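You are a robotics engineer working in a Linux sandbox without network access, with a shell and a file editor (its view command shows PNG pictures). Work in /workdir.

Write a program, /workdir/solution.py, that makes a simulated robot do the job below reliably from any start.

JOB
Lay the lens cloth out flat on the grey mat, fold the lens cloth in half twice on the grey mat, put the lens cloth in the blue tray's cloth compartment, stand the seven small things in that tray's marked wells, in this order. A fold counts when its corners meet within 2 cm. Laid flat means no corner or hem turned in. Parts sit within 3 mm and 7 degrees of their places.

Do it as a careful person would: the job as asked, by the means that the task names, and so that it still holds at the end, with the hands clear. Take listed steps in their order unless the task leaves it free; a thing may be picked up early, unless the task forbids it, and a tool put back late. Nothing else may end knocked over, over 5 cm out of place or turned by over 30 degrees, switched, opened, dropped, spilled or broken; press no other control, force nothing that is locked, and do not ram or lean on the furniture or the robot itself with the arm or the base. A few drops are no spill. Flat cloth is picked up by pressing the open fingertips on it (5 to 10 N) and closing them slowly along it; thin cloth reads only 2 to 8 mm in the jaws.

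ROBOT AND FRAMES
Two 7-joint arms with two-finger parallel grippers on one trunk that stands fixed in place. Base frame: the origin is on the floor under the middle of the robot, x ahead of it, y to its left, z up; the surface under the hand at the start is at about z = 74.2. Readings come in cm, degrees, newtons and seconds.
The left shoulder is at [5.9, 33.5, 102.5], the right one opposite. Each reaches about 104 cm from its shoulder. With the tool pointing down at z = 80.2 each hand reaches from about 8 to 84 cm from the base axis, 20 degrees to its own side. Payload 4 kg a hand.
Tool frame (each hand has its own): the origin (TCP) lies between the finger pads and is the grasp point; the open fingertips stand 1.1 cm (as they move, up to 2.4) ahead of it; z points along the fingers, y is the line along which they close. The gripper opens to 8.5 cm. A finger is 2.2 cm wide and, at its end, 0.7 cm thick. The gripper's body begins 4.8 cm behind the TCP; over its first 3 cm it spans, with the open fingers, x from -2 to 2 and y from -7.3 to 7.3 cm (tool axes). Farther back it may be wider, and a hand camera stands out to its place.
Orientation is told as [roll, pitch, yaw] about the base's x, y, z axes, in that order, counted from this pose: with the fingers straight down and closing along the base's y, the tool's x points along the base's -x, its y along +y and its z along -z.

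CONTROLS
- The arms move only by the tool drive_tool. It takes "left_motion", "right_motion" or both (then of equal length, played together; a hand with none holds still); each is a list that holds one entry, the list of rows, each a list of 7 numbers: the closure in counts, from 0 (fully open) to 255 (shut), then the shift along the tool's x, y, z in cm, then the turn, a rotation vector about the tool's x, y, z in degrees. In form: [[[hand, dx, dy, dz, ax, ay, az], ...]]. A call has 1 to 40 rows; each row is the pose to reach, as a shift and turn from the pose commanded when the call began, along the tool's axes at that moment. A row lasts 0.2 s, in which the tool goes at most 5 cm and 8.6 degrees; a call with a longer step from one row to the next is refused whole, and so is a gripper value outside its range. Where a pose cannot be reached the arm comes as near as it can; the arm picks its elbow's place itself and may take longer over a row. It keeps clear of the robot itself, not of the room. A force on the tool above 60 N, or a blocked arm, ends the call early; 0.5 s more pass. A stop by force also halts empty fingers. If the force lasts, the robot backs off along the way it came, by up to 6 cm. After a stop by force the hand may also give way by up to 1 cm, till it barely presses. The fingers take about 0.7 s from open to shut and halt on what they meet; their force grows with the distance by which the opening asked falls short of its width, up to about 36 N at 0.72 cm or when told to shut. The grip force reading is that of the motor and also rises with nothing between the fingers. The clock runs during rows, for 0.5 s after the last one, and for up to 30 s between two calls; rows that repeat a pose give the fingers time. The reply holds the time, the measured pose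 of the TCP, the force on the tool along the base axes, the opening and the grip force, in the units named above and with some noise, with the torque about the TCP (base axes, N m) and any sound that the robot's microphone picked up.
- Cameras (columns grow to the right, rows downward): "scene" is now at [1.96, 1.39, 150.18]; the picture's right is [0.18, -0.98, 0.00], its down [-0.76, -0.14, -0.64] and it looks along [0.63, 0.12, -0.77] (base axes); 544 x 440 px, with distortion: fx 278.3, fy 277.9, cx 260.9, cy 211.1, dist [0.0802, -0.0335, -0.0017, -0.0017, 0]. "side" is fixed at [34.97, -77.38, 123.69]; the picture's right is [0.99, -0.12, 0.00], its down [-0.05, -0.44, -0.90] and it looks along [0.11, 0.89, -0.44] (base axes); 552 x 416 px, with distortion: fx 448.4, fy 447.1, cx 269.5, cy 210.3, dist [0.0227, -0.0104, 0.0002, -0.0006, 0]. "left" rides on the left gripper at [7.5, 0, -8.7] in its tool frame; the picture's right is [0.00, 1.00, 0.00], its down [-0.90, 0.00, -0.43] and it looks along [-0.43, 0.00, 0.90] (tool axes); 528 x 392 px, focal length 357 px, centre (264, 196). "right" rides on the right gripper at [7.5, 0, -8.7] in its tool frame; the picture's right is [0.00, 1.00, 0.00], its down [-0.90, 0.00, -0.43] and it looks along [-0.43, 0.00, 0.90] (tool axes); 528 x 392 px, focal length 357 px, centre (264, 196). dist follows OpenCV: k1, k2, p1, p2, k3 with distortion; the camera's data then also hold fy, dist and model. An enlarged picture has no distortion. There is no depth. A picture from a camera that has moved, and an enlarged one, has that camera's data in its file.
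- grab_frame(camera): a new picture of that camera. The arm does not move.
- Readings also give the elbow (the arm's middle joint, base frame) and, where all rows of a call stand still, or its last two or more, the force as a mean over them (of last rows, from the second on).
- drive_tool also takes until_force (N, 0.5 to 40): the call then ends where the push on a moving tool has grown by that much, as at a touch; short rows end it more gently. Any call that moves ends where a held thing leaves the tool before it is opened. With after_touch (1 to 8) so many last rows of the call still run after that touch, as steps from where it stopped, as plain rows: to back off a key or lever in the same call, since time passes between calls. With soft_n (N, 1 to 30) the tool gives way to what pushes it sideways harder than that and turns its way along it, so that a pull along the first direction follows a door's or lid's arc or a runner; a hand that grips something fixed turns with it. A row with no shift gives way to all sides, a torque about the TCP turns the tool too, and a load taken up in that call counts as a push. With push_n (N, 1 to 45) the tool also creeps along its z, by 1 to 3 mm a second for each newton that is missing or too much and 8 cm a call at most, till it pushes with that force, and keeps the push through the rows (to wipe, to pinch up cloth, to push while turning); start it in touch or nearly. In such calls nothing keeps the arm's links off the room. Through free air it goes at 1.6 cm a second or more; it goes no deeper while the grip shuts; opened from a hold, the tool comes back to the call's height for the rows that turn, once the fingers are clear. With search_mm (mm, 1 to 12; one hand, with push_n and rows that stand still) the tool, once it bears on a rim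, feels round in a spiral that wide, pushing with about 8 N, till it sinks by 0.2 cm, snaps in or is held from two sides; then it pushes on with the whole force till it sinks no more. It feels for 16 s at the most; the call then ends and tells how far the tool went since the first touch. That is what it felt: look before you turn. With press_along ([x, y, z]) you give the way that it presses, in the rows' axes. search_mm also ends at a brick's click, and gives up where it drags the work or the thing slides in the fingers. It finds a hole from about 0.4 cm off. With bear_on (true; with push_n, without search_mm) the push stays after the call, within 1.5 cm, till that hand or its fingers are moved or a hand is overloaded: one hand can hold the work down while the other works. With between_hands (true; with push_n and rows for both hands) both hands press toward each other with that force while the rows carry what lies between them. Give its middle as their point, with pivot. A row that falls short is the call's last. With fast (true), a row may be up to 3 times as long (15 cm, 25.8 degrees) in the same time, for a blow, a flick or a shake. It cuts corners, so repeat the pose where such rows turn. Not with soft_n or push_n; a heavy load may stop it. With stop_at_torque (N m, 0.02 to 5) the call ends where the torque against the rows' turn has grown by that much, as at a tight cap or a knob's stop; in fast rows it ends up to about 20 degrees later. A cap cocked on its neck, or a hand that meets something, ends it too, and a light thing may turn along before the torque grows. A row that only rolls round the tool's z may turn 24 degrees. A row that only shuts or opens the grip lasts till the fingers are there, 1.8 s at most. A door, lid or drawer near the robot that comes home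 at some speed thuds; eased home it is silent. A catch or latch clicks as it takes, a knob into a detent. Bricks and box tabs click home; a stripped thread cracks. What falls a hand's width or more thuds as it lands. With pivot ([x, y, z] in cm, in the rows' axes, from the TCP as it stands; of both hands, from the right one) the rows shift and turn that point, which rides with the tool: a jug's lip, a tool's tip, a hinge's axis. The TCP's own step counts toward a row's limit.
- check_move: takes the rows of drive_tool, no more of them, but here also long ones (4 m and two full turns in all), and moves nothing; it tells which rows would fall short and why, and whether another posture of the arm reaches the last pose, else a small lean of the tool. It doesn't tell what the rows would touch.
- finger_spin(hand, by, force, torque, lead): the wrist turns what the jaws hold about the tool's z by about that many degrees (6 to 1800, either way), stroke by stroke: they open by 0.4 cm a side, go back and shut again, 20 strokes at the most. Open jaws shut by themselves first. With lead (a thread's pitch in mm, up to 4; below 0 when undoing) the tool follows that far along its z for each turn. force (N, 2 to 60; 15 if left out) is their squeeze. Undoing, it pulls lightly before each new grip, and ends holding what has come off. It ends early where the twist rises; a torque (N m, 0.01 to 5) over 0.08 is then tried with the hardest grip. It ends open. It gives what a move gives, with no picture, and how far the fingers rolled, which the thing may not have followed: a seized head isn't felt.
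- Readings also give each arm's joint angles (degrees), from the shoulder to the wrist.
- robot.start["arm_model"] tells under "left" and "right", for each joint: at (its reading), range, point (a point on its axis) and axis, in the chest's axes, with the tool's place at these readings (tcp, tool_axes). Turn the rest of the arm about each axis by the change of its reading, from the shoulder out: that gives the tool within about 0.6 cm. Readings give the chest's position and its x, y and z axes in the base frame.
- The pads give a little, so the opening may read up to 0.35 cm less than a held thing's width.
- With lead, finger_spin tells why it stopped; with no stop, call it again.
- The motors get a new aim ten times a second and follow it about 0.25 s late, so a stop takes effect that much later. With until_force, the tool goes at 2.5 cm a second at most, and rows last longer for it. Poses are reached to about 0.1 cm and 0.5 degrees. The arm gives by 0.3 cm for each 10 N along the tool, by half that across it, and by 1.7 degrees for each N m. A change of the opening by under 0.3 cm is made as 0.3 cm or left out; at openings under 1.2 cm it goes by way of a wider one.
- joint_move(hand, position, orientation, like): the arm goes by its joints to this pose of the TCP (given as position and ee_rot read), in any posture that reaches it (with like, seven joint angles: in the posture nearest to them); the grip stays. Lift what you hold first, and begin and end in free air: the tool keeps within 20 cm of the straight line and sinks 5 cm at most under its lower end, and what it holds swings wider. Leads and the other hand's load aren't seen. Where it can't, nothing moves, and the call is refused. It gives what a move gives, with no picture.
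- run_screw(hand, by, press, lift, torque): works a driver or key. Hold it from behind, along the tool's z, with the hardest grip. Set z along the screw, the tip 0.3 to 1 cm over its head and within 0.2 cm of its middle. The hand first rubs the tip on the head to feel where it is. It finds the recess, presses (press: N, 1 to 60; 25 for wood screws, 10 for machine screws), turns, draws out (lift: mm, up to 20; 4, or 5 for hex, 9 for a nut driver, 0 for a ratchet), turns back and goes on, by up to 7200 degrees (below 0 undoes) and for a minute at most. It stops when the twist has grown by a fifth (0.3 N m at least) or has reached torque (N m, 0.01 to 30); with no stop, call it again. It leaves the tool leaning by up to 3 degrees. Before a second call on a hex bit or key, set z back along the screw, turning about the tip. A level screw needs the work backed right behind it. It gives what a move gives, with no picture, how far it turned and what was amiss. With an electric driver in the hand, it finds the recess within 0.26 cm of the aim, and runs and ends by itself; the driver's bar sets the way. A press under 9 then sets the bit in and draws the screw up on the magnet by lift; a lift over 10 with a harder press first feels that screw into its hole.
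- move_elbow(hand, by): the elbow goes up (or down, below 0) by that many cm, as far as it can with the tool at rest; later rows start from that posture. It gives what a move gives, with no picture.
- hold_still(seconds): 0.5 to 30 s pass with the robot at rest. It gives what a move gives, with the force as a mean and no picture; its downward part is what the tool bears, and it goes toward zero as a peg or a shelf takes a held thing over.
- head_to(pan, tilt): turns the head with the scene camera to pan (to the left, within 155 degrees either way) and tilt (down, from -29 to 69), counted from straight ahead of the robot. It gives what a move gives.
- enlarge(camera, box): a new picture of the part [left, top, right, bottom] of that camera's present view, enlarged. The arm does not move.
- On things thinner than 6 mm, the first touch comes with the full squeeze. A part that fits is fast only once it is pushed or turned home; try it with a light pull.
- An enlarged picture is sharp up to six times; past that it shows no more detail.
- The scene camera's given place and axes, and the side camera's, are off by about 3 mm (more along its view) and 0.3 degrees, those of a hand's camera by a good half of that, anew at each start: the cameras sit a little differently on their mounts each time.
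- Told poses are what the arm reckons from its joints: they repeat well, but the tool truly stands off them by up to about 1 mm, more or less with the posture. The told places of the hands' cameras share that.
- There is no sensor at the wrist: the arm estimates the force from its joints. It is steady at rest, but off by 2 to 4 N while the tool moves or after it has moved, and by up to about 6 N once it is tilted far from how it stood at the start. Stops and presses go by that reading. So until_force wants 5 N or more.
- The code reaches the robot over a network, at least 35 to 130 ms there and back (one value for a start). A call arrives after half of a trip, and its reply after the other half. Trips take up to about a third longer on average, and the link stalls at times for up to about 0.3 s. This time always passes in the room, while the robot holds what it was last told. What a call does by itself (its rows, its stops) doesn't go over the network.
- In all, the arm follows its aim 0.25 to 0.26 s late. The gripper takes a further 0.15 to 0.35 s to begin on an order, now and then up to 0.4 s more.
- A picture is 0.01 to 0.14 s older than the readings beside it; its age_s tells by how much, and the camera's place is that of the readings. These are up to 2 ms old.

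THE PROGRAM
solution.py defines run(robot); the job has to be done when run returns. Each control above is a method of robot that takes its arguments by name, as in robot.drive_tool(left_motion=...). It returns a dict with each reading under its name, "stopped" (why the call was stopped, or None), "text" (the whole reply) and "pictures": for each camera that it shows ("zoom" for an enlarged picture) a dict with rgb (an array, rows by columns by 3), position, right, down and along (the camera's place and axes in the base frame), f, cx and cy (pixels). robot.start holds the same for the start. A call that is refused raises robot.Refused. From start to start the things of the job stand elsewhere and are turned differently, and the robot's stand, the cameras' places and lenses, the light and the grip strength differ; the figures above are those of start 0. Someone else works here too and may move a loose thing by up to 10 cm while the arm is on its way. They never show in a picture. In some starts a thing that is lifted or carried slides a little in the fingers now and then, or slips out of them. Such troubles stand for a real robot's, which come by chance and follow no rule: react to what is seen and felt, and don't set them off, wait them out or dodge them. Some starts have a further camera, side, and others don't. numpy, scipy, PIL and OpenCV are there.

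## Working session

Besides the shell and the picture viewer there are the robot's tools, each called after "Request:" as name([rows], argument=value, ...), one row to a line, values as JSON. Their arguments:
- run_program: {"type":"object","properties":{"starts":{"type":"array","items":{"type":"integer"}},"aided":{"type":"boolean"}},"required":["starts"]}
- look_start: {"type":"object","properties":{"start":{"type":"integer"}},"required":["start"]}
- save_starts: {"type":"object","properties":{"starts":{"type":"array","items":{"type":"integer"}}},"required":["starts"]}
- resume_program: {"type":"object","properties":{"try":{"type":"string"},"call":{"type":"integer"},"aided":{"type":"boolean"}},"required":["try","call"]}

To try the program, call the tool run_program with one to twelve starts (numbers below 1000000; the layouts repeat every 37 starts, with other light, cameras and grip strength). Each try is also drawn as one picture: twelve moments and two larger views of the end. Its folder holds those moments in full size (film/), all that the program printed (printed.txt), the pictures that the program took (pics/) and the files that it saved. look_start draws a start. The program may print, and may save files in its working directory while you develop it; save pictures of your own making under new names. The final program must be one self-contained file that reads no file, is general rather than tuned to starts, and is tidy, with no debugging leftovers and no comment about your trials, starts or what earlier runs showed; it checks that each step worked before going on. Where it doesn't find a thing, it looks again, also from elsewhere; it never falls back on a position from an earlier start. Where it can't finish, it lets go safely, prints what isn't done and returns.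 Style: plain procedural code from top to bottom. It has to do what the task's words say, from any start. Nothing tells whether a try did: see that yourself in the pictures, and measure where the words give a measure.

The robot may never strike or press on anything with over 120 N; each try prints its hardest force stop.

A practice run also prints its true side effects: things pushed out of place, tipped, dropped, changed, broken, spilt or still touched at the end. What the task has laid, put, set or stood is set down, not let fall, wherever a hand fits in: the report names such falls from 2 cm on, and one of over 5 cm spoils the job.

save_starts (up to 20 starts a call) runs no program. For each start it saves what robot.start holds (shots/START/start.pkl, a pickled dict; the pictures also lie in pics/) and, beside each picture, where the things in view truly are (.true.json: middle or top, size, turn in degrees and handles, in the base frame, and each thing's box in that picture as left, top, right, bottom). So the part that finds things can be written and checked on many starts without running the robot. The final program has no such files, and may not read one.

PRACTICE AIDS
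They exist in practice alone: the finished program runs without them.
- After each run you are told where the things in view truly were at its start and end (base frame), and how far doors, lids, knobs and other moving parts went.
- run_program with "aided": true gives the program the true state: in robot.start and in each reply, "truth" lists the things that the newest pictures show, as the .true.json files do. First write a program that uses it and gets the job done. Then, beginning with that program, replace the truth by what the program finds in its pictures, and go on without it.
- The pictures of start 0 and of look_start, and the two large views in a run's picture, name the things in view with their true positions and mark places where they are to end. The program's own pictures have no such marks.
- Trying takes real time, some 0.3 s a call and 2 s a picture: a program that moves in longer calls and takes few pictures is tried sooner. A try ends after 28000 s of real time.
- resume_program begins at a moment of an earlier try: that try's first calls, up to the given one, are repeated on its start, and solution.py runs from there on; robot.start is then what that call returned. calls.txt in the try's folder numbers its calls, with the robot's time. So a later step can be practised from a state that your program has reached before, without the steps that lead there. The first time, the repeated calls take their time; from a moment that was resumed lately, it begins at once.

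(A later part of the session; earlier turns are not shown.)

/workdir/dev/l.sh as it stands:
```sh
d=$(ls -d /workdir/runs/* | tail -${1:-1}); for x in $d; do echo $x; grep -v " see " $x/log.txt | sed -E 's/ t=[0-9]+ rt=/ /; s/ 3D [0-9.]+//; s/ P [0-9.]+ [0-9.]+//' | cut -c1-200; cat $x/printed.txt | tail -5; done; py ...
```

Request:
run_program(starts=[407,413,420,423,418,414,417,428,433,436,437,442], aided=true)

```text
start 407: the program ran to its end; ended at 575 s after 250 calls; force stops 1, the hardest at 60 N; side effects: none; picture: runs/075_start407/film.png
truly, at the start (base frame, cm): lens cloth middle [63.8, 38.0, 76.0], its own corners [[57.3, 46.6, 74.1], [63.3, 41.2, 74.1], [70.9, 26.2, 74.2], [58.8, 32.6, 74.1]], 21% lying open; grey mat top [51.5, 9.5, 74.2], turned -90.0 degrees; blue tray's cloth compartment top [44.8, -22.5, 74.4], turned -90.0 degrees; air blower middle [45.8, 51.6, 79.2], turned 19.0 degrees; lens fluid bottle middle [48.0, 37.0, 78.6], turned 124.0 degrees; swab tube middle [37.9, 32.6, 78.5], turned -2.0 degrees; pen torch middle [35.8, 38.6, 78.1], turned -118.0 degrees; lens brush middle [45.4, 31.4, 78.4], turned -97.0 degrees; cover glass box middle [40.7, 44.9, 76.5], turned 140.0 degrees; cover glass box middle [37.7, 51.7, 76.5], turned 155.0 degrees; lens care tray middle [50.0, -22.5, 75.7], turned -90.0 degrees
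truly, at the end (base frame, cm): lens cloth middle [56.4, 8.2, 75.3], its own corners [[49.8, 0.1, 74.3], [58.3, -7.4, 74.9], [46.4, 10.2, 74.3], [54.4, 21.7, 76.8]], 33% lying open; grey mat top [51.5, 9.5, 74.2], turned -90.0 degrees; blue tray's cloth compartment top [44.8, -22.5, 74.4], turned -90.0 degrees; air blower middle [45.8, 51.6, 79.2], turned 19.0 degrees; lens fluid bottle middle [48.0, 37.0, 78.6], turned 124.0 degrees; swab tube middle [37.9, 32.6, 78.5], turned -2.0 degrees; pen torch middle [35.8, 38.6, 78.1], turned -118.0 degrees; lens brush middle [45.4, 31.4, 78.4], turned -97.0 degrees; cover glass box middle [40.7, 44.9, 76.5], turned 140.0 degrees; cover glass box middle [37.7, 51.7, 76.5], turned 155.0 degrees; lens care tray middle [50.0, -22.5, 75.7], turned -90.0 degrees

start 413: the program ran to its end; ended at 646 s after 293 calls; force stops 0; side effects: none; picture: runs/075_start413/film.png
truly, at the start (base frame, cm): lens cloth middle [71.9, 15.4, 75.6], its own corners [[66.6, 22.5, 74.1], [73.5, 17.1, 74.1], [80.7, 5.2, 74.1], [70.6, 16.3, 76.9]], 20% lying open; grey mat top [61.5, -15.5, 74.2], turned -90.0 degrees; blue tray's cloth compartment top [54.8, -47.5, 74.4], turned -90.0 degrees; air blower middle [48.5, 37.4, 79.2], turned -154.0 degrees; lens fluid bottle middle [53.5, 20.0, 78.6], turned 158.0 degrees; swab tube middle [53.9, 11.9, 78.5], turned 113.0 degrees; pen torch middle [44.6, 8.8, 78.1], turned -119.0 degrees; lens brush middle [58.0, 10.6, 78.4], turned -112.0 degrees; cover glass box middle [46.9, 17.4, 76.5], turned 51.0 degrees; cover glass box middle [59.4, 29.1, 76.5], turned -157.0 degrees; lens care tray middle [60.0, -47.5, 75.7], turned -90.0 degrees
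truly, at the end (base frame, cm): lens cloth middle [56.1, -16.0, 75.0], its own corners [[47.8, -10.3, 74.3], [49.2, -8.8, 74.3], [48.5, -9.6, 74.3], [49.4, -9.6, 74.7]], 26% lying open; grey mat top [61.5, -15.5, 74.2], turned -90.0 degrees; blue tray's cloth compartment top [54.8, -47.5, 74.4], turned -90.0 degrees; air blower middle [48.5, 37.4, 79.2], turned -154.0 degrees; lens fluid bottle middle [53.5, 20.0, 78.6], turned 158.0 degrees; swab tube middle [53.9, 11.9, 78.5], turned 113.0 degrees; pen torch middle [44.6, 8.8, 78.1], turned -119.0 degrees; lens brush middle [58.0, 10.6, 78.4], turned -112.0 degrees; cover glass box middle [46.9, 17.4, 76.5], turned 51.0 degrees; cover glass box middle [59.4, 29.1, 76.5], turned -157.0 degrees; lens care tray middle [60.0, -47.5, 75.7], turned -90.0 degrees

start 420: the program ran to its end; ended at 453 s after 191 calls; force stops 1, the hardest at 60 N; side effects: none; picture: runs/075_start420/film.png
truly, at the start (base frame, cm): lens cloth middle [54.5, 2.5, 75.7], its own corners [[54.9, 10.6, 74.1], [57.7, 1.9, 75.3], [55.9, -11.0, 74.3], [59.7, -3.8, 74.1]], 21% lying open; grey mat top [51.5, -25.5, 74.2], turned -90.0 degrees; blue tray's cloth compartment top [44.8, -57.5, 74.4], turned -90.0 degrees; air blower middle [49.5, 12.9, 79.2], turned 113.0 degrees; lens fluid bottle middle [34.7, 18.4, 78.6], turned 114.0 degrees; swab tube middle [41.1, 7.6, 78.5], turned 12.0 degrees; pen torch middle [41.5, 3.3, 78.1], turned -108.0 degrees; lens brush middle [49.7, -2.0, 78.4], turned -58.0 degrees; cover glass box middle [33.9, -2.2, 76.5], turned -66.0 degrees; cover glass box middle [41.9, 22.0, 76.5], turned 45.0 degrees; lens care tray middle [50.0, -57.5, 75.7], turned -90.0 degrees
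truly, at the end (base frame, cm): lens cloth middle [60.5, -26.4, 74.8], its own corners [[69.3, -15.5, 74.6], [70.5, -37.5, 76.3], [45.0, -38.6, 74.3], [51.5, -12.6, 74.3]], 67% lying open; grey mat top [51.5, -25.5, 74.2], turned -90.0 degrees; blue tray's cloth compartment top [44.8, -57.5, 74.4], turned -90.0 degrees; air blower middle [49.5, 12.9, 79.2], turned 113.0 degrees; lens fluid bottle middle [34.7, 18.4, 78.6], turned 114.0 degrees; swab tube middle [41.1, 7.6, 78.5], turned 12.0 degrees; pen torch middle [41.5, 3.3, 78.1], turned -108.0 degrees; lens brush middle [49.7, -2.0, 78.4], turned -58.0 degrees; cover glass box middle [33.9, -2.2, 76.5], turned -66.0 degrees; cover glass box middle [41.9, 22.0, 76.5], turned 45.0 degrees; lens care tray middle [50.0, -57.5, 75.7], turned -90.0 degrees

start 423: the program ran to its end; ended at 568 s after 246 calls; force stops 0; side effects: none; picture: runs/075_start423/film.png
truly, at the start (base frame, cm): lens cloth middle [51.0, 35.7, 76.0], its own corners [[49.6, 45.0, 74.1], [53.1, 37.7, 74.1], [55.9, 21.9, 74.3], [46.9, 39.2, 76.9]], 20% lying open; grey mat top [41.5, 4.5, 74.2], turned -90.0 degrees; blue tray's cloth compartment top [34.8, -27.5, 74.4], turned -90.0 degrees; air blower middle [48.4, 51.1, 79.2], turned 44.0 degrees; lens fluid bottle middle [29.2, 53.0, 78.6], turned 93.0 degrees; swab tube middle [24.3, 27.1, 78.5], turned -132.0 degrees; pen torch middle [26.0, 33.2, 78.1], turned -105.0 degrees; lens brush middle [35.5, 29.7, 78.4], turned -60.0 degrees; cover glass box middle [30.4, 38.9, 76.5], turned 121.0 degrees; cover glass box middle [39.3, 31.5, 76.5], turned -83.0 degrees; bench bin middle [80.0, 61.0, 78.2], turned -93.0 degrees
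truly, at the end (base frame, cm): lens cloth middle [34.0, -26.8, 75.0], its own corners [[29.0, -19.4, 74.5], [26.8, -20.5, 74.6], [27.6, -20.6, 74.8], [27.3, -19.8, 74.7]], 25% lying open; grey mat top [41.5, 4.5, 74.2], turned -90.0 degrees; blue tray's cloth compartment top [34.8, -27.6, 74.4], turned -90.0 degrees; air blower middle [48.4, 51.1, 79.2], turned 44.0 degrees; lens fluid bottle middle [29.2, 53.0, 78.6], turned 93.0 degrees; swab tube middle [24.3, 27.1, 78.5], turned -132.0 degrees; pen torch middle [26.0, 33.2, 78.1], turned -105.0 degrees; lens brush middle [35.5, 29.7, 78.4], turned -60.0 degrees; cover glass box middle [30.4, 38.9, 76.5], turned 121.0 degrees; cover glass box middle [39.3, 31.5, 76.5], turned -83.0 degrees; lens care tray middle [40.0, -27.6, 75.7], turned -90.0 degrees

start 418: the program ran to its end; ended at 674 s after 279 calls; force stops 1, the hardest at 60 N; side effects: none; picture: runs/075_start418/film.png
truly, at the start (base frame, cm): lens cloth middle [58.2, 19.0, 75.7], its own corners [[53.8, 27.1, 74.1], [59.8, 20.8, 74.1], [65.2, 6.4, 74.3], [50.8, 14.9, 74.1]], 24% lying open; grey mat top [46.5, -10.5, 74.2], turned -90.0 degrees; blue tray's cloth compartment top [39.8, -42.5, 74.4], turned -90.0 degrees; air blower middle [43.4, 32.1, 79.2], turned 158.0 degrees; lens fluid bottle middle [39.7, 23.5, 78.6], turned 78.0 degrees; swab tube middle [44.9, 13.5, 78.5], turned 149.0 degrees; pen torch middle [30.6, 13.3, 78.1], turned -103.0 degrees; lens brush middle [39.9, 11.4, 78.4], turned -90.0 degrees; cover glass box middle [33.3, 32.0, 76.5], turned 109.0 degrees; cover glass box middle [33.5, 18.7, 76.5], turned -144.0 degrees; lens care tray middle [45.0, -42.5, 75.7], turned -90.0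 degrees
truly, at the end (base frame, cm): lens cloth middle [57.0, -6.6, 74.5], its own corners [[42.1, -1.6, 74.9], [45.9, -22.9, 74.3], [69.7, -18.7, 74.3], [67.9, 5.8, 74.2]], 78% lying open; grey mat top [46.5, -10.5, 74.2], turned -90.0 degrees; blue tray's cloth compartment top [39.8, -42.5, 74.4], turned -90.0 degrees; air blower middle [43.4, 32.1, 79.2], turned 158.0 degrees; lens fluid bottle middle [39.7, 23.5, 78.6], turned 78.0 degrees; swab tube middle [44.9, 13.5, 78.5], turned 149.0 degrees; pen torch middle [30.6, 13.3, 78.1], turned -103.0 degrees; lens brush middle [39.9, 11.4, 78.4], turned -90.0 degrees; cover glass box middle [33.3, 32.0, 76.5], turned 109.0 degrees; cover glass box middle [33.5, 18.7, 76.5], turned -144.0 degrees; lens care tray middle [45.0, -42.5, 75.7], turned -90.0 degrees

start 414: the program ran to its end; ended at 456 s after 189 calls; force stops 0; side effects: none; picture: runs/075_start414/film.png
truly, at the start (base frame, cm): lens cloth middle [65.7, 24.0, 76.2], its own corners [[64.5, 32.8, 74.1], [69.0, 26.8, 74.1], [72.4, 12.1, 74.1], [63.7, 27.8, 78.8]], 21% lying open; grey mat top [56.5, -10.5, 74.2], turned -90.0 degrees; blue tray's cloth compartment top [49.8, -42.5, 74.4], turned -90.0 degrees; air blower middle [53.8, 32.8, 79.2], turned -156.0 degrees; lens fluid bottle middle [54.1, 41.6, 78.6], turned -14.0 degrees; swab tube middle [48.7, 17.9, 78.5], turned 109.0 degrees; pen torch middle [40.8, 12.5, 78.1], turned -115.0 degrees; lens brush middle [45.1, 11.8, 78.4], turned -71.0 degrees; cover glass box middle [54.5, 18.3, 76.5], turned 27.0 degrees; cover glass box middle [40.6, 21.4, 76.5], turned 101.0 degrees; lens care tray middle [55.0, -42.5, 75.7], turned -90.0 degrees
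truly, at the end (base frame, cm): lens cloth middle [57.4, -9.8, 74.9], its own corners [[46.9, -5.1, 75.5], [61.3, 3.8, 75.8], [47.3, -12.3, 76.1], [56.5, -25.9, 74.3]], 39% lying open; grey mat top [56.5, -10.5, 74.2], turned -90.0 degrees; blue tray's cloth compartment top [49.8, -42.5, 74.4], turned -90.0 degrees; air blower middle [53.8, 32.8, 79.2], turned -156.0 degrees; lens fluid bottle middle [54.1, 41.6, 78.6], turned -14.0 degrees; swab tube middle [48.7, 17.9, 78.5], turned 109.0 degrees; pen torch middle [40.8, 12.5, 78.1], turned -115.0 degrees; lens brush middle [45.1, 11.8, 78.4], turned -71.0 degrees; cover glass box middle [54.5, 18.3, 76.5], turned 27.0 degrees; cover glass box middle [40.6, 21.4, 76.5], turned 101.0 degrees; lens care tray middle [55.0, -42.5, 75.7], turned -90.0 degrees

start 417: the program ran to its end; ended at 513 s after 225 calls; force stops 0; side effects: none; picture: runs/075_start417/film.png
truly, at the start (base frame, cm): lens cloth middle [68.9, 27.2, 76.0], its own corners [[66.9, 34.8, 74.1], [71.5, 27.8, 74.1], [76.1, 16.6, 74.1], [65.8, 24.8, 76.1]], 18% lying open; grey mat top [56.5, -5.5, 74.2], turned -90.0 degrees; blue tray's cloth compartment top [49.8, -37.5, 74.4], turned -90.0 degrees; air blower middle [39.9, 34.9, 79.2], turned 151.0 degrees; lens fluid bottle middle [47.6, 40.2, 78.6], turned 99.0 degrees; swab tube middle [53.3, 39.2, 78.5], turned -136.0 degrees; pen torch middle [40.6, 19.0, 78.1], turned -119.0 degrees; lens brush middle [54.9, 20.6, 78.4], turned -54.0 degrees; cover glass box middle [40.2, 24.5, 76.5], turned 96.0 degrees; cover glass box middle [48.4, 31.2, 76.5], turned 109.0 degrees; lens care tray middle [55.0, -37.5, 75.7], turned -90.0 degrees
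truly, at the end (base frame, cm): lens cloth middle [49.0, -5.8, 75.0], its own corners [[43.2, 1.0, 74.3], [43.4, 1.5, 74.2], [42.1, 1.8, 75.4], [44.4, -0.6, 74.4]], 24% lying open; grey mat top [56.5, -5.5, 74.2], turned -90.0 degrees; blue tray's cloth compartment top [49.8, -37.5, 74.4], turned -90.0 degrees; air blower middle [39.9, 34.9, 79.2], turned 151.0 degrees; lens fluid bottle middle [47.6, 40.2, 78.6], turned 99.0 degrees; swab tube middle [53.3, 39.2, 78.5], turned -136.0 degrees; pen torch middle [40.6, 19.0, 78.1], turned -119.0 degrees; lens brush middle [54.9, 20.6, 78.4], turned -54.0 degrees; cover glass box middle [40.2, 24.5, 76.5], turned 96.0 degrees; cover glass box middle [48.4, 31.2, 76.5], turned 109.0 degrees; lens care tray middle [55.0, -37.5, 75.7], turned -90.0 degrees

start 428: the program ran to its end; ended at 609 s after 264 calls; force stops 0; side effects: none; picture: runs/075_start428/film.png
truly, at the start (base frame, cm): lens cloth middle [57.5, 40.1, 76.1], its own corners [[55.2, 48.6, 74.1], [58.1, 39.6, 74.1], [63.0, 27.4, 74.3], [54.3, 38.7, 75.8]], 20% lying open; grey mat top [46.5, 9.5, 74.2], turned -90.0 degrees; blue tray's cloth compartment top [39.8, -22.5, 74.4], turned -90.0 degrees; air blower middle [43.9, 50.8, 79.2], turned -101.0 degrees; lens fluid bottle middle [36.6, 44.8, 78.6], turned 74.0 degrees; swab tube middle [40.3, 33.2, 78.5], turned 78.0 degrees; pen torch middle [30.9, 36.6, 78.1], turned -81.0 degrees; lens brush middle [31.0, 33.0, 78.4], turned -66.0 degrees; cover glass box middle [40.1, 38.5, 76.5], turned 157.0 degrees; cover glass box middle [36.2, 61.1, 76.5], turned 124.0 degrees; lens care tray middle [45.0, -22.5, 75.7], turned -90.0 degrees
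truly, at the end (base frame, cm): lens cloth middle [45.7, 9.6, 74.9], its own corners [[38.4, 16.5, 74.5], [40.0, 16.6, 74.9], [38.6, 15.5, 75.7], [37.7, 13.9, 74.4]], 25% lying open; grey mat top [46.5, 9.5, 74.2], turned -90.0 degrees; blue tray's cloth compartment top [39.8, -22.5, 74.4], turned -90.0 degrees; air blower middle [43.9, 50.8, 79.2], turned -101.0 degrees; lens fluid bottle middle [36.6, 44.8, 78.6], turned 74.0 degrees; swab tube middle [40.3, 33.2, 78.5], turned 78.0 degrees; pen torch middle [30.9, 36.6, 78.1], turned -81.0 degrees; lens brush middle [31.0, 33.0, 78.4], turned -66.0 degrees; cover glass box middle [40.1, 38.5, 76.5], turned 157.0 degrees; cover glass box middle [36.2, 61.1, 76.5], turned 124.0 degrees; lens care tray middle [45.0, -22.5, 75.7], turned -90.0 degrees

start 433: the program ran to its end; ended at 573 s after 261 calls; force stops 0; side effects: none; picture: runs/075_start433/film.png
truly, at the start (base frame, cm): lens cloth middle [52.1, 20.7, 75.8], its own corners [[52.1, 29.0, 74.1], [54.5, 20.3, 74.3], [52.1, 7.1, 74.3], [57.5, 15.1, 75.1]], 21% lying open; grey mat top [41.5, -5.5, 74.2], turned -90.0 degrees; blue tray's cloth compartment top [34.8, -37.5, 74.4], turned -90.0 degrees; air blower middle [52.7, 44.4, 79.2], turned 11.0 degrees; lens fluid bottle middle [33.1, 45.2, 78.6], turned 137.0 degrees; swab tube middle [25.1, 20.4, 78.5], turned 178.0 degrees; pen torch middle [36.1, 19.9, 78.1], turned -79.0 degrees; lens brush middle [30.1, 16.7, 78.4], turned -70.0 degrees; cover glass box middle [31.1, 29.7, 76.5], turned -44.0 degrees; cover glass box middle [27.3, 45.0, 76.5], turned -110.0 degrees; bench bin middle [80.0, 51.0, 78.2], turned -93.0 degrees
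truly, at the end (base frame, cm): lens cloth middle [33.3, -4.0, 74.5], its own corners [[17.5, 5.5, 71.8], [21.4, -17.8, 74.1], [50.1, -15.0, 74.5], [42.8, 2.2, 74.3]], 79% lying open; grey mat top [41.5, -5.5, 74.2], turned -90.0 degrees; blue tray's cloth compartment top [34.8, -37.6, 74.4], turned -90.0 degrees; air blower middle [52.7, 44.4, 79.2], turned 11.0 degrees; lens fluid bottle middle [33.1, 45.2, 78.6], turned 137.0 degrees; swab tube middle [25.1, 20.4, 78.5], turned 178.0 degrees; pen torch middle [36.1, 19.9, 78.1], turned -79.0 degrees; lens brush middle [30.1, 16.7, 78.4], turned -70.0 degrees; cover glass box middle [31.1, 29.7, 76.5], turned -44.0 degrees; cover glass box middle [27.3, 45.0, 76.5], turned -110.0 degrees; lens care tray middle [40.0, -37.6, 75.7], turned -90.0 degrees

start 436: the program ran to its end; ended at 581 s after 253 calls; force stops 0; side effects: none; picture: runs/075_start436/film.png
truly, at the start (base frame, cm): lens cloth middle [61.5, 21.0, 76.1], its own corners [[62.6, 29.8, 74.1], [63.7, 20.9, 74.1], [61.7, 7.6, 74.3], [57.1, 19.5, 76.5]], 19% lying open; grey mat top [51.5, -5.5, 74.2], turned -90.0 degrees; blue tray's cloth compartment top [44.8, -37.5, 74.4], turned -90.0 degrees; air blower middle [51.4, 45.6, 79.2], turned 20.0 degrees; lens fluid bottle middle [48.8, 21.5, 78.6], turned -74.0 degrees; swab tube middle [36.6, 15.1, 78.5], turned 177.0 degrees; pen torch middle [33.8, 19.5, 78.1], turned -107.0 degrees; lens brush middle [40.2, 17.6, 78.4], turned -86.0 degrees; cover glass box middle [44.0, 40.7, 76.5], turned -119.0 degrees; cover glass box middle [38.0, 24.9, 76.5], turned -81.0 degrees
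truly, at the end (base frame, cm): lens cloth middle [55.3, -5.6, 74.9], its own corners [[63.3, 12.8, 75.4], [40.0, -2.5, 74.3], [58.7, -23.9, 74.9], [63.8, -10.3, 74.4]], 52% lying open; grey mat top [51.5, -5.5, 74.2], turned -90.0 degrees; blue tray's cloth compartment top [44.8, -37.8, 74.4], turned -89.0 degrees; air blower middle [51.4, 45.6, 79.2], turned 20.0 degrees; lens fluid bottle middle [48.8, 21.5, 78.6], turned -74.0 degrees; swab tube middle [36.6, 15.1, 78.5], turned 177.0 degrees; pen torch middle [33.8, 19.5, 78.1], turned -107.0 degrees; lens brush middle [40.2, 17.6, 78.4], turned -86.0 degrees; cover glass box middle [44.0, 40.7, 76.5], turned -119.0 degrees; cover glass box middle [38.0, 24.9, 76.5], turned -81.0 degrees; lens care tray middle [50.0, -37.7, 75.7], turned -89.0 degrees

start 437: the program ran to its end; ended at 510 s after 220 calls; force stops 0; side effects: none; picture: runs/075_start437/film.png
truly, at the start (base frame, cm): lens cloth middle [51.4, 35.5, 75.6], its own corners [[47.5, 42.4, 74.1], [52.6, 36.6, 74.2], [60.7, 24.7, 74.1], [47.7, 31.4, 75.7]], 21% lying open; grey mat top [41.5, -0.5, 74.2], turned -90.0 degrees; blue tray's cloth compartment top [34.8, -32.5, 74.4], turned -90.0 degrees; air blower middle [39.5, 23.9, 79.2], turned -91.0 degrees; lens fluid bottle middle [42.8, 47.5, 78.6], turned 180.0 degrees; swab tube middle [33.0, 27.8, 78.5], turned -108.0 degrees; pen torch middle [25.4, 26.5, 78.1], turned -76.0 degrees; lens brush middle [26.9, 21.9, 78.4], turned -65.0 degrees; cover glass box middle [33.7, 34.2, 76.5], turned 111.0 degrees; cover glass box middle [25.6, 48.2, 76.5], turned -141.0 degrees; lens care tray middle [40.0, -32.5, 75.7], turned -90.0 degrees
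truly, at the end (base frame, cm): lens cloth middle [40.7, 0.1, 74.4], its own corners [[55.0, 14.5, 75.6], [52.7, -12.7, 75.8], [25.7, -14.2, 74.6], [25.7, 14.8, 74.6]], 96% lying open; grey mat top [41.5, -0.5, 74.2], turned -90.0 degrees; blue tray's cloth compartment top [34.8, -32.5, 74.4], turned -90.0 degrees; air blower middle [39.5, 23.9, 79.2], turned -91.0 degrees; lens fluid bottle middle [42.8, 47.5, 78.6], turned 180.0 degrees; swab tube middle [33.0, 27.8, 78.5], turned -108.0 degrees; pen torch middle [25.4, 26.5, 78.1], turned -76.0 degrees; lens brush middle [26.9, 21.9, 78.4], turned -65.0 degrees; cover glass box middle [33.7, 34.2, 76.5], turned 111.0 degrees; cover glass box middle [25.6, 48.2, 76.5], turned -141.0 degrees; lens care tray middle [40.0, -32.5, 75.7], turned -90.0 degrees

start 442: the program ran to its end; ended at 548 s after 228 calls; force stops 0; side effects: none; picture: runs/075_start442/film.png
truly, at the start (base frame, cm): lens cloth middle [51.5, 15.9, 75.9], its own corners [[49.9, 26.6, 74.1], [52.5, 18.3, 74.0], [56.1, 2.8, 74.3], [45.5, 14.5, 74.1]], 21% lying open; grey mat top [41.5, -10.5, 74.2], turned -90.0 degrees; blue tray's cloth compartment top [34.8, -42.5, 74.4], turned -90.0 degrees; air blower middle [32.3, 25.9, 79.2], turned -112.0 degrees; lens fluid bottle middle [39.8, 17.2, 78.6], turned 77.0 degrees; swab tube middle [31.3, 19.5, 78.5], turned -105.0 degrees; pen torch middle [26.6, 18.6, 78.1], turned -117.0 degrees; lens brush middle [25.2, 14.8, 78.4], turned -95.0 degrees; cover glass box middle [30.7, 40.7, 76.5], turned -107.0 degrees; cover glass box middle [37.9, 38.7, 76.5], turned 25.0 degrees; bench bin middle [80.0, 46.0, 78.2], turned -93.0 degrees
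truly, at the end (base frame, cm): lens cloth middle [38.8, -8.9, 74.5], its own corners [[25.2, -23.5, 75.8], [28.1, 0.2, 74.9], [53.6, 6.4, 74.3], [53.0, -23.0, 75.1]], 93% lying open; grey mat top [41.5, -10.5, 74.2], turned -90.0 degrees; blue tray's cloth compartment top [34.8, -42.5, 74.4], turned -90.0 degrees; air blower middle [32.3, 25.9, 79.2], turned -112.0 degrees; lens fluid bottle middle [39.8, 17.2, 78.6], turned 77.0 degrees; swab tube middle [31.3, 19.5, 78.5], turned -105.0 degrees; pen torch middle [26.6, 18.6, 78.1], turned -117.0 degrees; lens brush middle [25.2, 14.8, 78.4], turned -95.0 degrees; cover glass box middle [30.7, 40.7, 76.5], turned -107.0 degrees; cover glass box middle [37.9, 38.7, 76.5], turned 25.0 degrees; lens care tray middle [40.0, -42.5, 75.7], turned -90.0 degrees
```

```bash
cd /workdir; for d in runs/075_*; do echo == $d; grep -E "FLAT|FOLD1|SQUARED|hung|FOLD2|ALIGNED|BEFORE|AFTER|TRAY|RESULT|Trace|Error" $d/log.txt | sed -E 's/ t=[0-9]+ rt=/ /; s/ 3D [0-9.]+//; s/ P [0-9.]+ [0-9.]+//; s/\[0.0,0.0,/[/; s/(FLAT).*/\1/; s/(RESULT [A-Za-z]+).*/\1/' | grep -v BEFORE | cut -c1-170; done
```

```text
== runs/075_start407
#203 1863 FLAT
#217 2030 RESULT False
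== runs/075_start413
#241 2026 FLAT
#255 2203 FOLD1 [14.8 30. ] [-14.7 -11.7] [[0.9],[0.2,-0.2,0.8],[1.1,29.6,0.0],[0.1,28.8,0.0]] XY 29.8 top 76.7
#273 2264 SQUARED [15.1 30.2] [-14.6 -11.5] [[1.0],[0.1,-0.1,1.0],[0.9,29.4,0.0],[1.1,29.5,0.1]] XY 29.6 top 76.8
#284 2438   hung w [0.29, 0.19] y 14.0 [-13.7   9.8] [[3.4],[-1.4,0.6,4.3],[-0.2,5.4,8.7],[0.6,6.7,9.0]] XY 6.7 top 92.8
== runs/075_start414
#83 882 FLAT
#97 1058 RESULT False
== runs/075_start417
#182 1933 FLAT
#196 2134 FOLD1 [13.8 29.8] [-15.1 -13.4] [[0.0],[0.1,0.1,0.1],[0.5,29.7,0.0],[0.3,29.6,1.0]] XY 29.7 top 75.6
#207 2157 SQUARED [13.8 29.8] [-15.1 -13.4] [[0.0],[0.1,0.1,0.1],[0.5,29.7,0.0],[0.3,29.6,1.0]] XY 29.7 top 75.6
#218 2402   hung w [0.23, 0.23] y 14.4 [-14.7  11.2] [[4.1],[0.6,0.2,4.4],[1.0,6.2,8.6],[-0.4,9.1,10.8]] XY 9.1 top 92.8
== runs/075_start418
== runs/075_start420
== runs/075_start423
#111 1027 FLAT
#125 1206 FOLD1 [15. 30.] [ -3.  -16.3] [[0.0],[0.1,0.3,0.1],[-0.3,29.6,0.0],[-0.3,29.9,0.0]] XY 29.9 top 76.5
#136 1229 SQUARED [15. 30.] [ -3.  -16.3] [[0.0],[0.1,0.3,0.1],[-0.3,29.6,0.0],[-0.3,29.9,0.0]] XY 29.9 top 76.5
#147 1489   hung w [0.19, 0.27] y 14.1 [-3.1 14.2] [[4.5],[-2.0,-1.5,4.8],[-0.9,5.2,10.0],[-1.2,5.1,10.7]] XY 6.8 top 93.2
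#153 1572 FOLD2 [16.8 14.8] [-3.   6.4] [[0.1],[-1.1,-0.1,0.0],[1.0,0.8,0.1],[0.7,0.8,0.2]] XY 2.3 top 76.8
#174 1672 ALIGNED mat True [-2.4  6.9] [[0.0],[-1.7,-0.6,0.0],[0.3,0.3,0.1],[-1.1,-0.2,0.0]] XY 2.2 top 76.8
#190 1824 AFTER hem [-2.9  6.2] [[1.1],[0.1,-1.0,-0.1],[-0.1,0.5,1.2],[-0.8,-0.0,0.5]] XY 1.5 top 77.6
#201 1947 AFTER open [-2.6  8.4] [[0.6],[-0.1,-2.6,-0.1],[-0.8,-1.2,1.4],[-2.2,-1.4,0.9]] XY 2.6 top 77.1
#213 2120 TRAY [15.6 16.2] [-12.4 -23.7] [[0.8],[0.0,-0.3,0.2],[-0.6,-1.6,0.7],[-2.1,-2.7,0.2]] XY 3.4 top 77.3
#241 2289 ALIGNED tray True [-14.1 -24.4] [[0.4],[1.7,0.4,0.2],[0.3,-0.8,0.5],[-0.5,-0.7,0.3]] XY 2.5 top 77.2
#241 2289 RESULT False
== runs/075_start428
#221 1953 FLAT
#235 2116 FOLD1 [15. 30.] [ -8.3 -16. ] [[0.0],[-0.2,0.2,0.0],[0.1,29.5,0.4],[0.0,29.5,1.2]] XY 29.5 top 76.6
#246 2137 SQUARED [15. 30.] [ -8.3 -16. ] [[0.0],[-0.2,0.2,0.0],[0.1,29.5,0.4],[0.0,29.5,1.2]] XY 29.5 top 76.6
#257 2337   hung w [0.26, 0.29] y 14.2 [-8.7 11.9] [[3.0],[0.3,-0.5,4.5],[1.5,8.0,10.2],[0.4,7.7,11.7]] XY 8.6 top 93.1
== runs/075_start433
#98 779 FLAT
#112 933 FOLD1 [15.4 30.1] [ -3.1 -14.3] [[0.0],[0.2,0.8,0.1],[-2.0,29.7,0.1],[-0.3,29.9,0.4]] XY 29.9 top 75.7
#130 982 SQUARED [15.1 30.2] [ -3.1 -14.3] [[0.0],[-0.0,0.7,0.1],[-2.0,29.7,0.0],[-1.7,29.9,0.1]] XY 29.9 top 75.5
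#141 1178   hung w [0.2, 0.36] y 14.0 [-4.4 12.2] [[2.2],[0.3,-0.4,3.6],[-0.9,5.2,10.0],[-0.7,6.2,9.8]] XY 6.7 top 92.5
#147 1249 FOLD2 [15.4 15.4] [-3.5  8.1] [[0.0],[-0.9,-2.2,0.1],[0.2,-1.8,0.4],[0.4,-0.8,0.6]] XY 2.4 top 77.5
#182 1417 ALIGNED mat False [-3.4  8.2] [[0.0],[-1.0,-2.4,0.0],[-0.4,-1.1,0.0],[0.3,0.4,0.0]] XY 3.1 top 77.4
#198 1571 AFTER crease [-2.9  7.9] [[0.0],[-1.1,-1.9,0.0],[-0.2,-1.0,0.0],[0.1,-0.2,0.1]] XY 2.2 top 77.9
#209 1724 AFTER fold [-1.   6.6] [[0.1],[-2.8,-1.1,0.5],[-2.1,-0.5,0.6],[-1.7,0.2,0.3]] XY 3.0 top 77.5
#221 1891 TRAY [15.2 16. ] [-12.8 -27.4] [[0.4],[-1.2,2.0,1.5],[-1.6,-0.7,0.9],[-1.3,-0.5,0.9]] XY 2.7 top 78.1
#228 1905 ALIGNED tray True [-12.8 -27.4] [[0.4],[-1.2,2.0,1.5],[-1.6,-0.7,0.9],[-1.3,-0.5,0.9]] XY 2.7 top 78.1
#228 1905 RESULT False
== runs/075_start436
#129 1127 FLAT
#143 1296 FOLD1 [14.8 30. ] [-13.1 -13.1] [[0.5],[0.2,0.0,0.5],[-0.1,29.7,0.0],[-0.1,29.0,0.1]] XY 29.7 top 76.5
#154 1316 SQUARED [14.8 30. ] [-13.1 -13.1] [[0.5],[0.2,0.0,0.5],[-0.1,29.7,0.0],[-0.1,29.0,0.1]] XY 29.7 top 76.5
#165 1528   hung w [0.92, 0.24] y 13.8 [-11.4  12.5] [[0.2],[-2.5,1.1,3.4],[-2.7,3.6,10.7],[-2.9,4.2,11.1]] XY 5.1 top 93.3
#172 1622 FOLD2 [15.7 16.4] [-9.9  9.6] [[0.0],[-4.7,-2.6,0.1],[-3.0,-3.8,0.2],[-3.5,-3.7,0.2]] XY 5.4 top 77.8
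#179 1639 ALIGNED mat False [-9.9  9.6] [[0.0],[-4.7,-2.6,0.1],[-3.0,-3.8,0.2],[-3.5,-3.7,0.2]] XY 5.4 top 77.8
#195 1769 AFTER open [-8.5  5. ] [[0.9],[-6.1,1.8,0.2],[-4.4,-15.7,0.0],[-4.9,-14.0,0.0]] XY 17.6 top 78.6
#206 1883 AFTER crease [-8.2  5.7] [[1.3],[-7.6,3.3,0.2],[-3.5,-15.6,0.0],[-4.2,-14.1,0.0]] XY 19.3 top 79.3
#220 2010 RESULT False
== runs/075_start437
#83 774 FLAT
#97 945 RESULT False
== runs/075_start442
```

```bash
cd /workdir; ls; ls dev; wc -l dev/*.py | tail -70; nproc; ls runs | tail -30
```

```text
dev
pics
runs
shots
solution.py
start0
summ.py
b1.py
b2.py
b3.py
base.py
bench.py
cam.py
chk.py
cloth.py
cloth_069.py
cloth_071.py
cv0.py
cv1.py
dbg.py
dcloth.py
dfold.py
dthings.py
e1.py
e10.py
e11.py
e12.py
e13.py
e14.py
e15.py
e16.py
e17.py
e18.py
e19.py
e2.py
e20.py
e21.py
e22.py
e23.py
e24.py
e25.py
e26.py
e27.py
e28.py
e29.py
e3.py
e30.py
e31.py
e32.py
e33.py
e34.py
e35.py
e36.py
e37.py
e38.py
e39.py
e4.py
e40.py
e41.py
e42.py
e43.py
e44.py
e45.py
e46.py
e47.py
e48.py
e49.py
e5.py
e50.py
e51.py
e6.py
e7.py
e8.py
e9.py
ecommon.py
ehead.py
fake.py
fl.py
fl2.py
fold.py
fold_041.py
fold_060.py
fold_067.py
fold_069.py
fold_071.py
fold_old.py
fs.py
l.sh
lib.py
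log.sh
main.py
mk.sh
ms.py
reach2.py
replay.py
rs.py
rt.py
s1.py
s2.py
s3.py
s4.py
s5.py
s6.py
see.py
sheet.py
sheet2.py
ss.py
t_apex.py
t_col.py
t_see.py
t_see2.py
t_see3.py
t_skew.py
t_well.py
t_well2.py
things.py
tobs.py
truths.py
vs.py
vv.py
x0.py
x1.py
x2.py
     4 dev/e35.py
     8 dev/e36.py
     5 dev/e37.py
     6 dev/e38.py
    10 dev/e39.py
    84 dev/e4.py
     8 dev/e40.py
     9 dev/e41.py
    10 dev/e42.py
     7 dev/e43.py
    19 dev/e44.py
    14 dev/e45.py
     7 dev/e46.py
     7 dev/e47.py
     9 dev/e48.py
    25 dev/e49.py
    25 dev/e5.py
    88 dev/e50.py
    82 dev/e51.py
    41 dev/e6.py
    39 dev/e7.py
    42 dev/e8.py
    32 dev/e9.py
    24 dev/ecommon.py
    11 dev/ehead.py
    34 dev/fake.py
    29 dev/fl.py
    22 dev/fl2.py
   229 dev/fold.py
   122 dev/fold_041.py
    87 dev/fold_060.py
   163 dev/fold_067.py
   199 dev/fold_069.py
   284 dev/fold_071.py
   137 dev/fold_old.py
    13 dev/fs.py
     4 dev/lib.py
    55 dev/main.py
     9 dev/ms.py
    13 dev/reach2.py
    11 dev/replay.py
    17 dev/rs.py
    15 dev/rt.py
    21 dev/s1.py
    11 dev/s2.py
     9 dev/s3.py
    40 dev/s4.py
    64 dev/s5.py
     8 dev/s6.py
   291 dev/see.py
    20 dev/sheet.py
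     6 dev/sheet2.py
     6 dev/ss.py
    39 dev/t_apex.py
    23 dev/t_col.py
    25 dev/t_see.py
    13 dev/t_see2.py
    20 dev/t_see3.py
    30 dev/t_skew.py
    13 dev/t_well.py
    26 dev/t_well2.py
   217 dev/things.py
     8 dev/tobs.py
     9 dev/truths.py
    11 dev/vs.py
     7 dev/vv.py
    27 dev/x0.py
    56 dev/x1.py
    32 dev/x2.py
  5567 total
2
069_start382
069_start383
070_start40
071_start384
071_start385
071_start386
071_start387
071_start388
071_start389
071_start390
071_start391
071_start392
071_start393
071_start394
071_start395
072_start40
073_start40
074_start40
075_start407
075_start413
075_start414
075_start417
075_start418
075_start420
075_start423
075_start428
075_start433
075_start436
075_start437
075_start442
```

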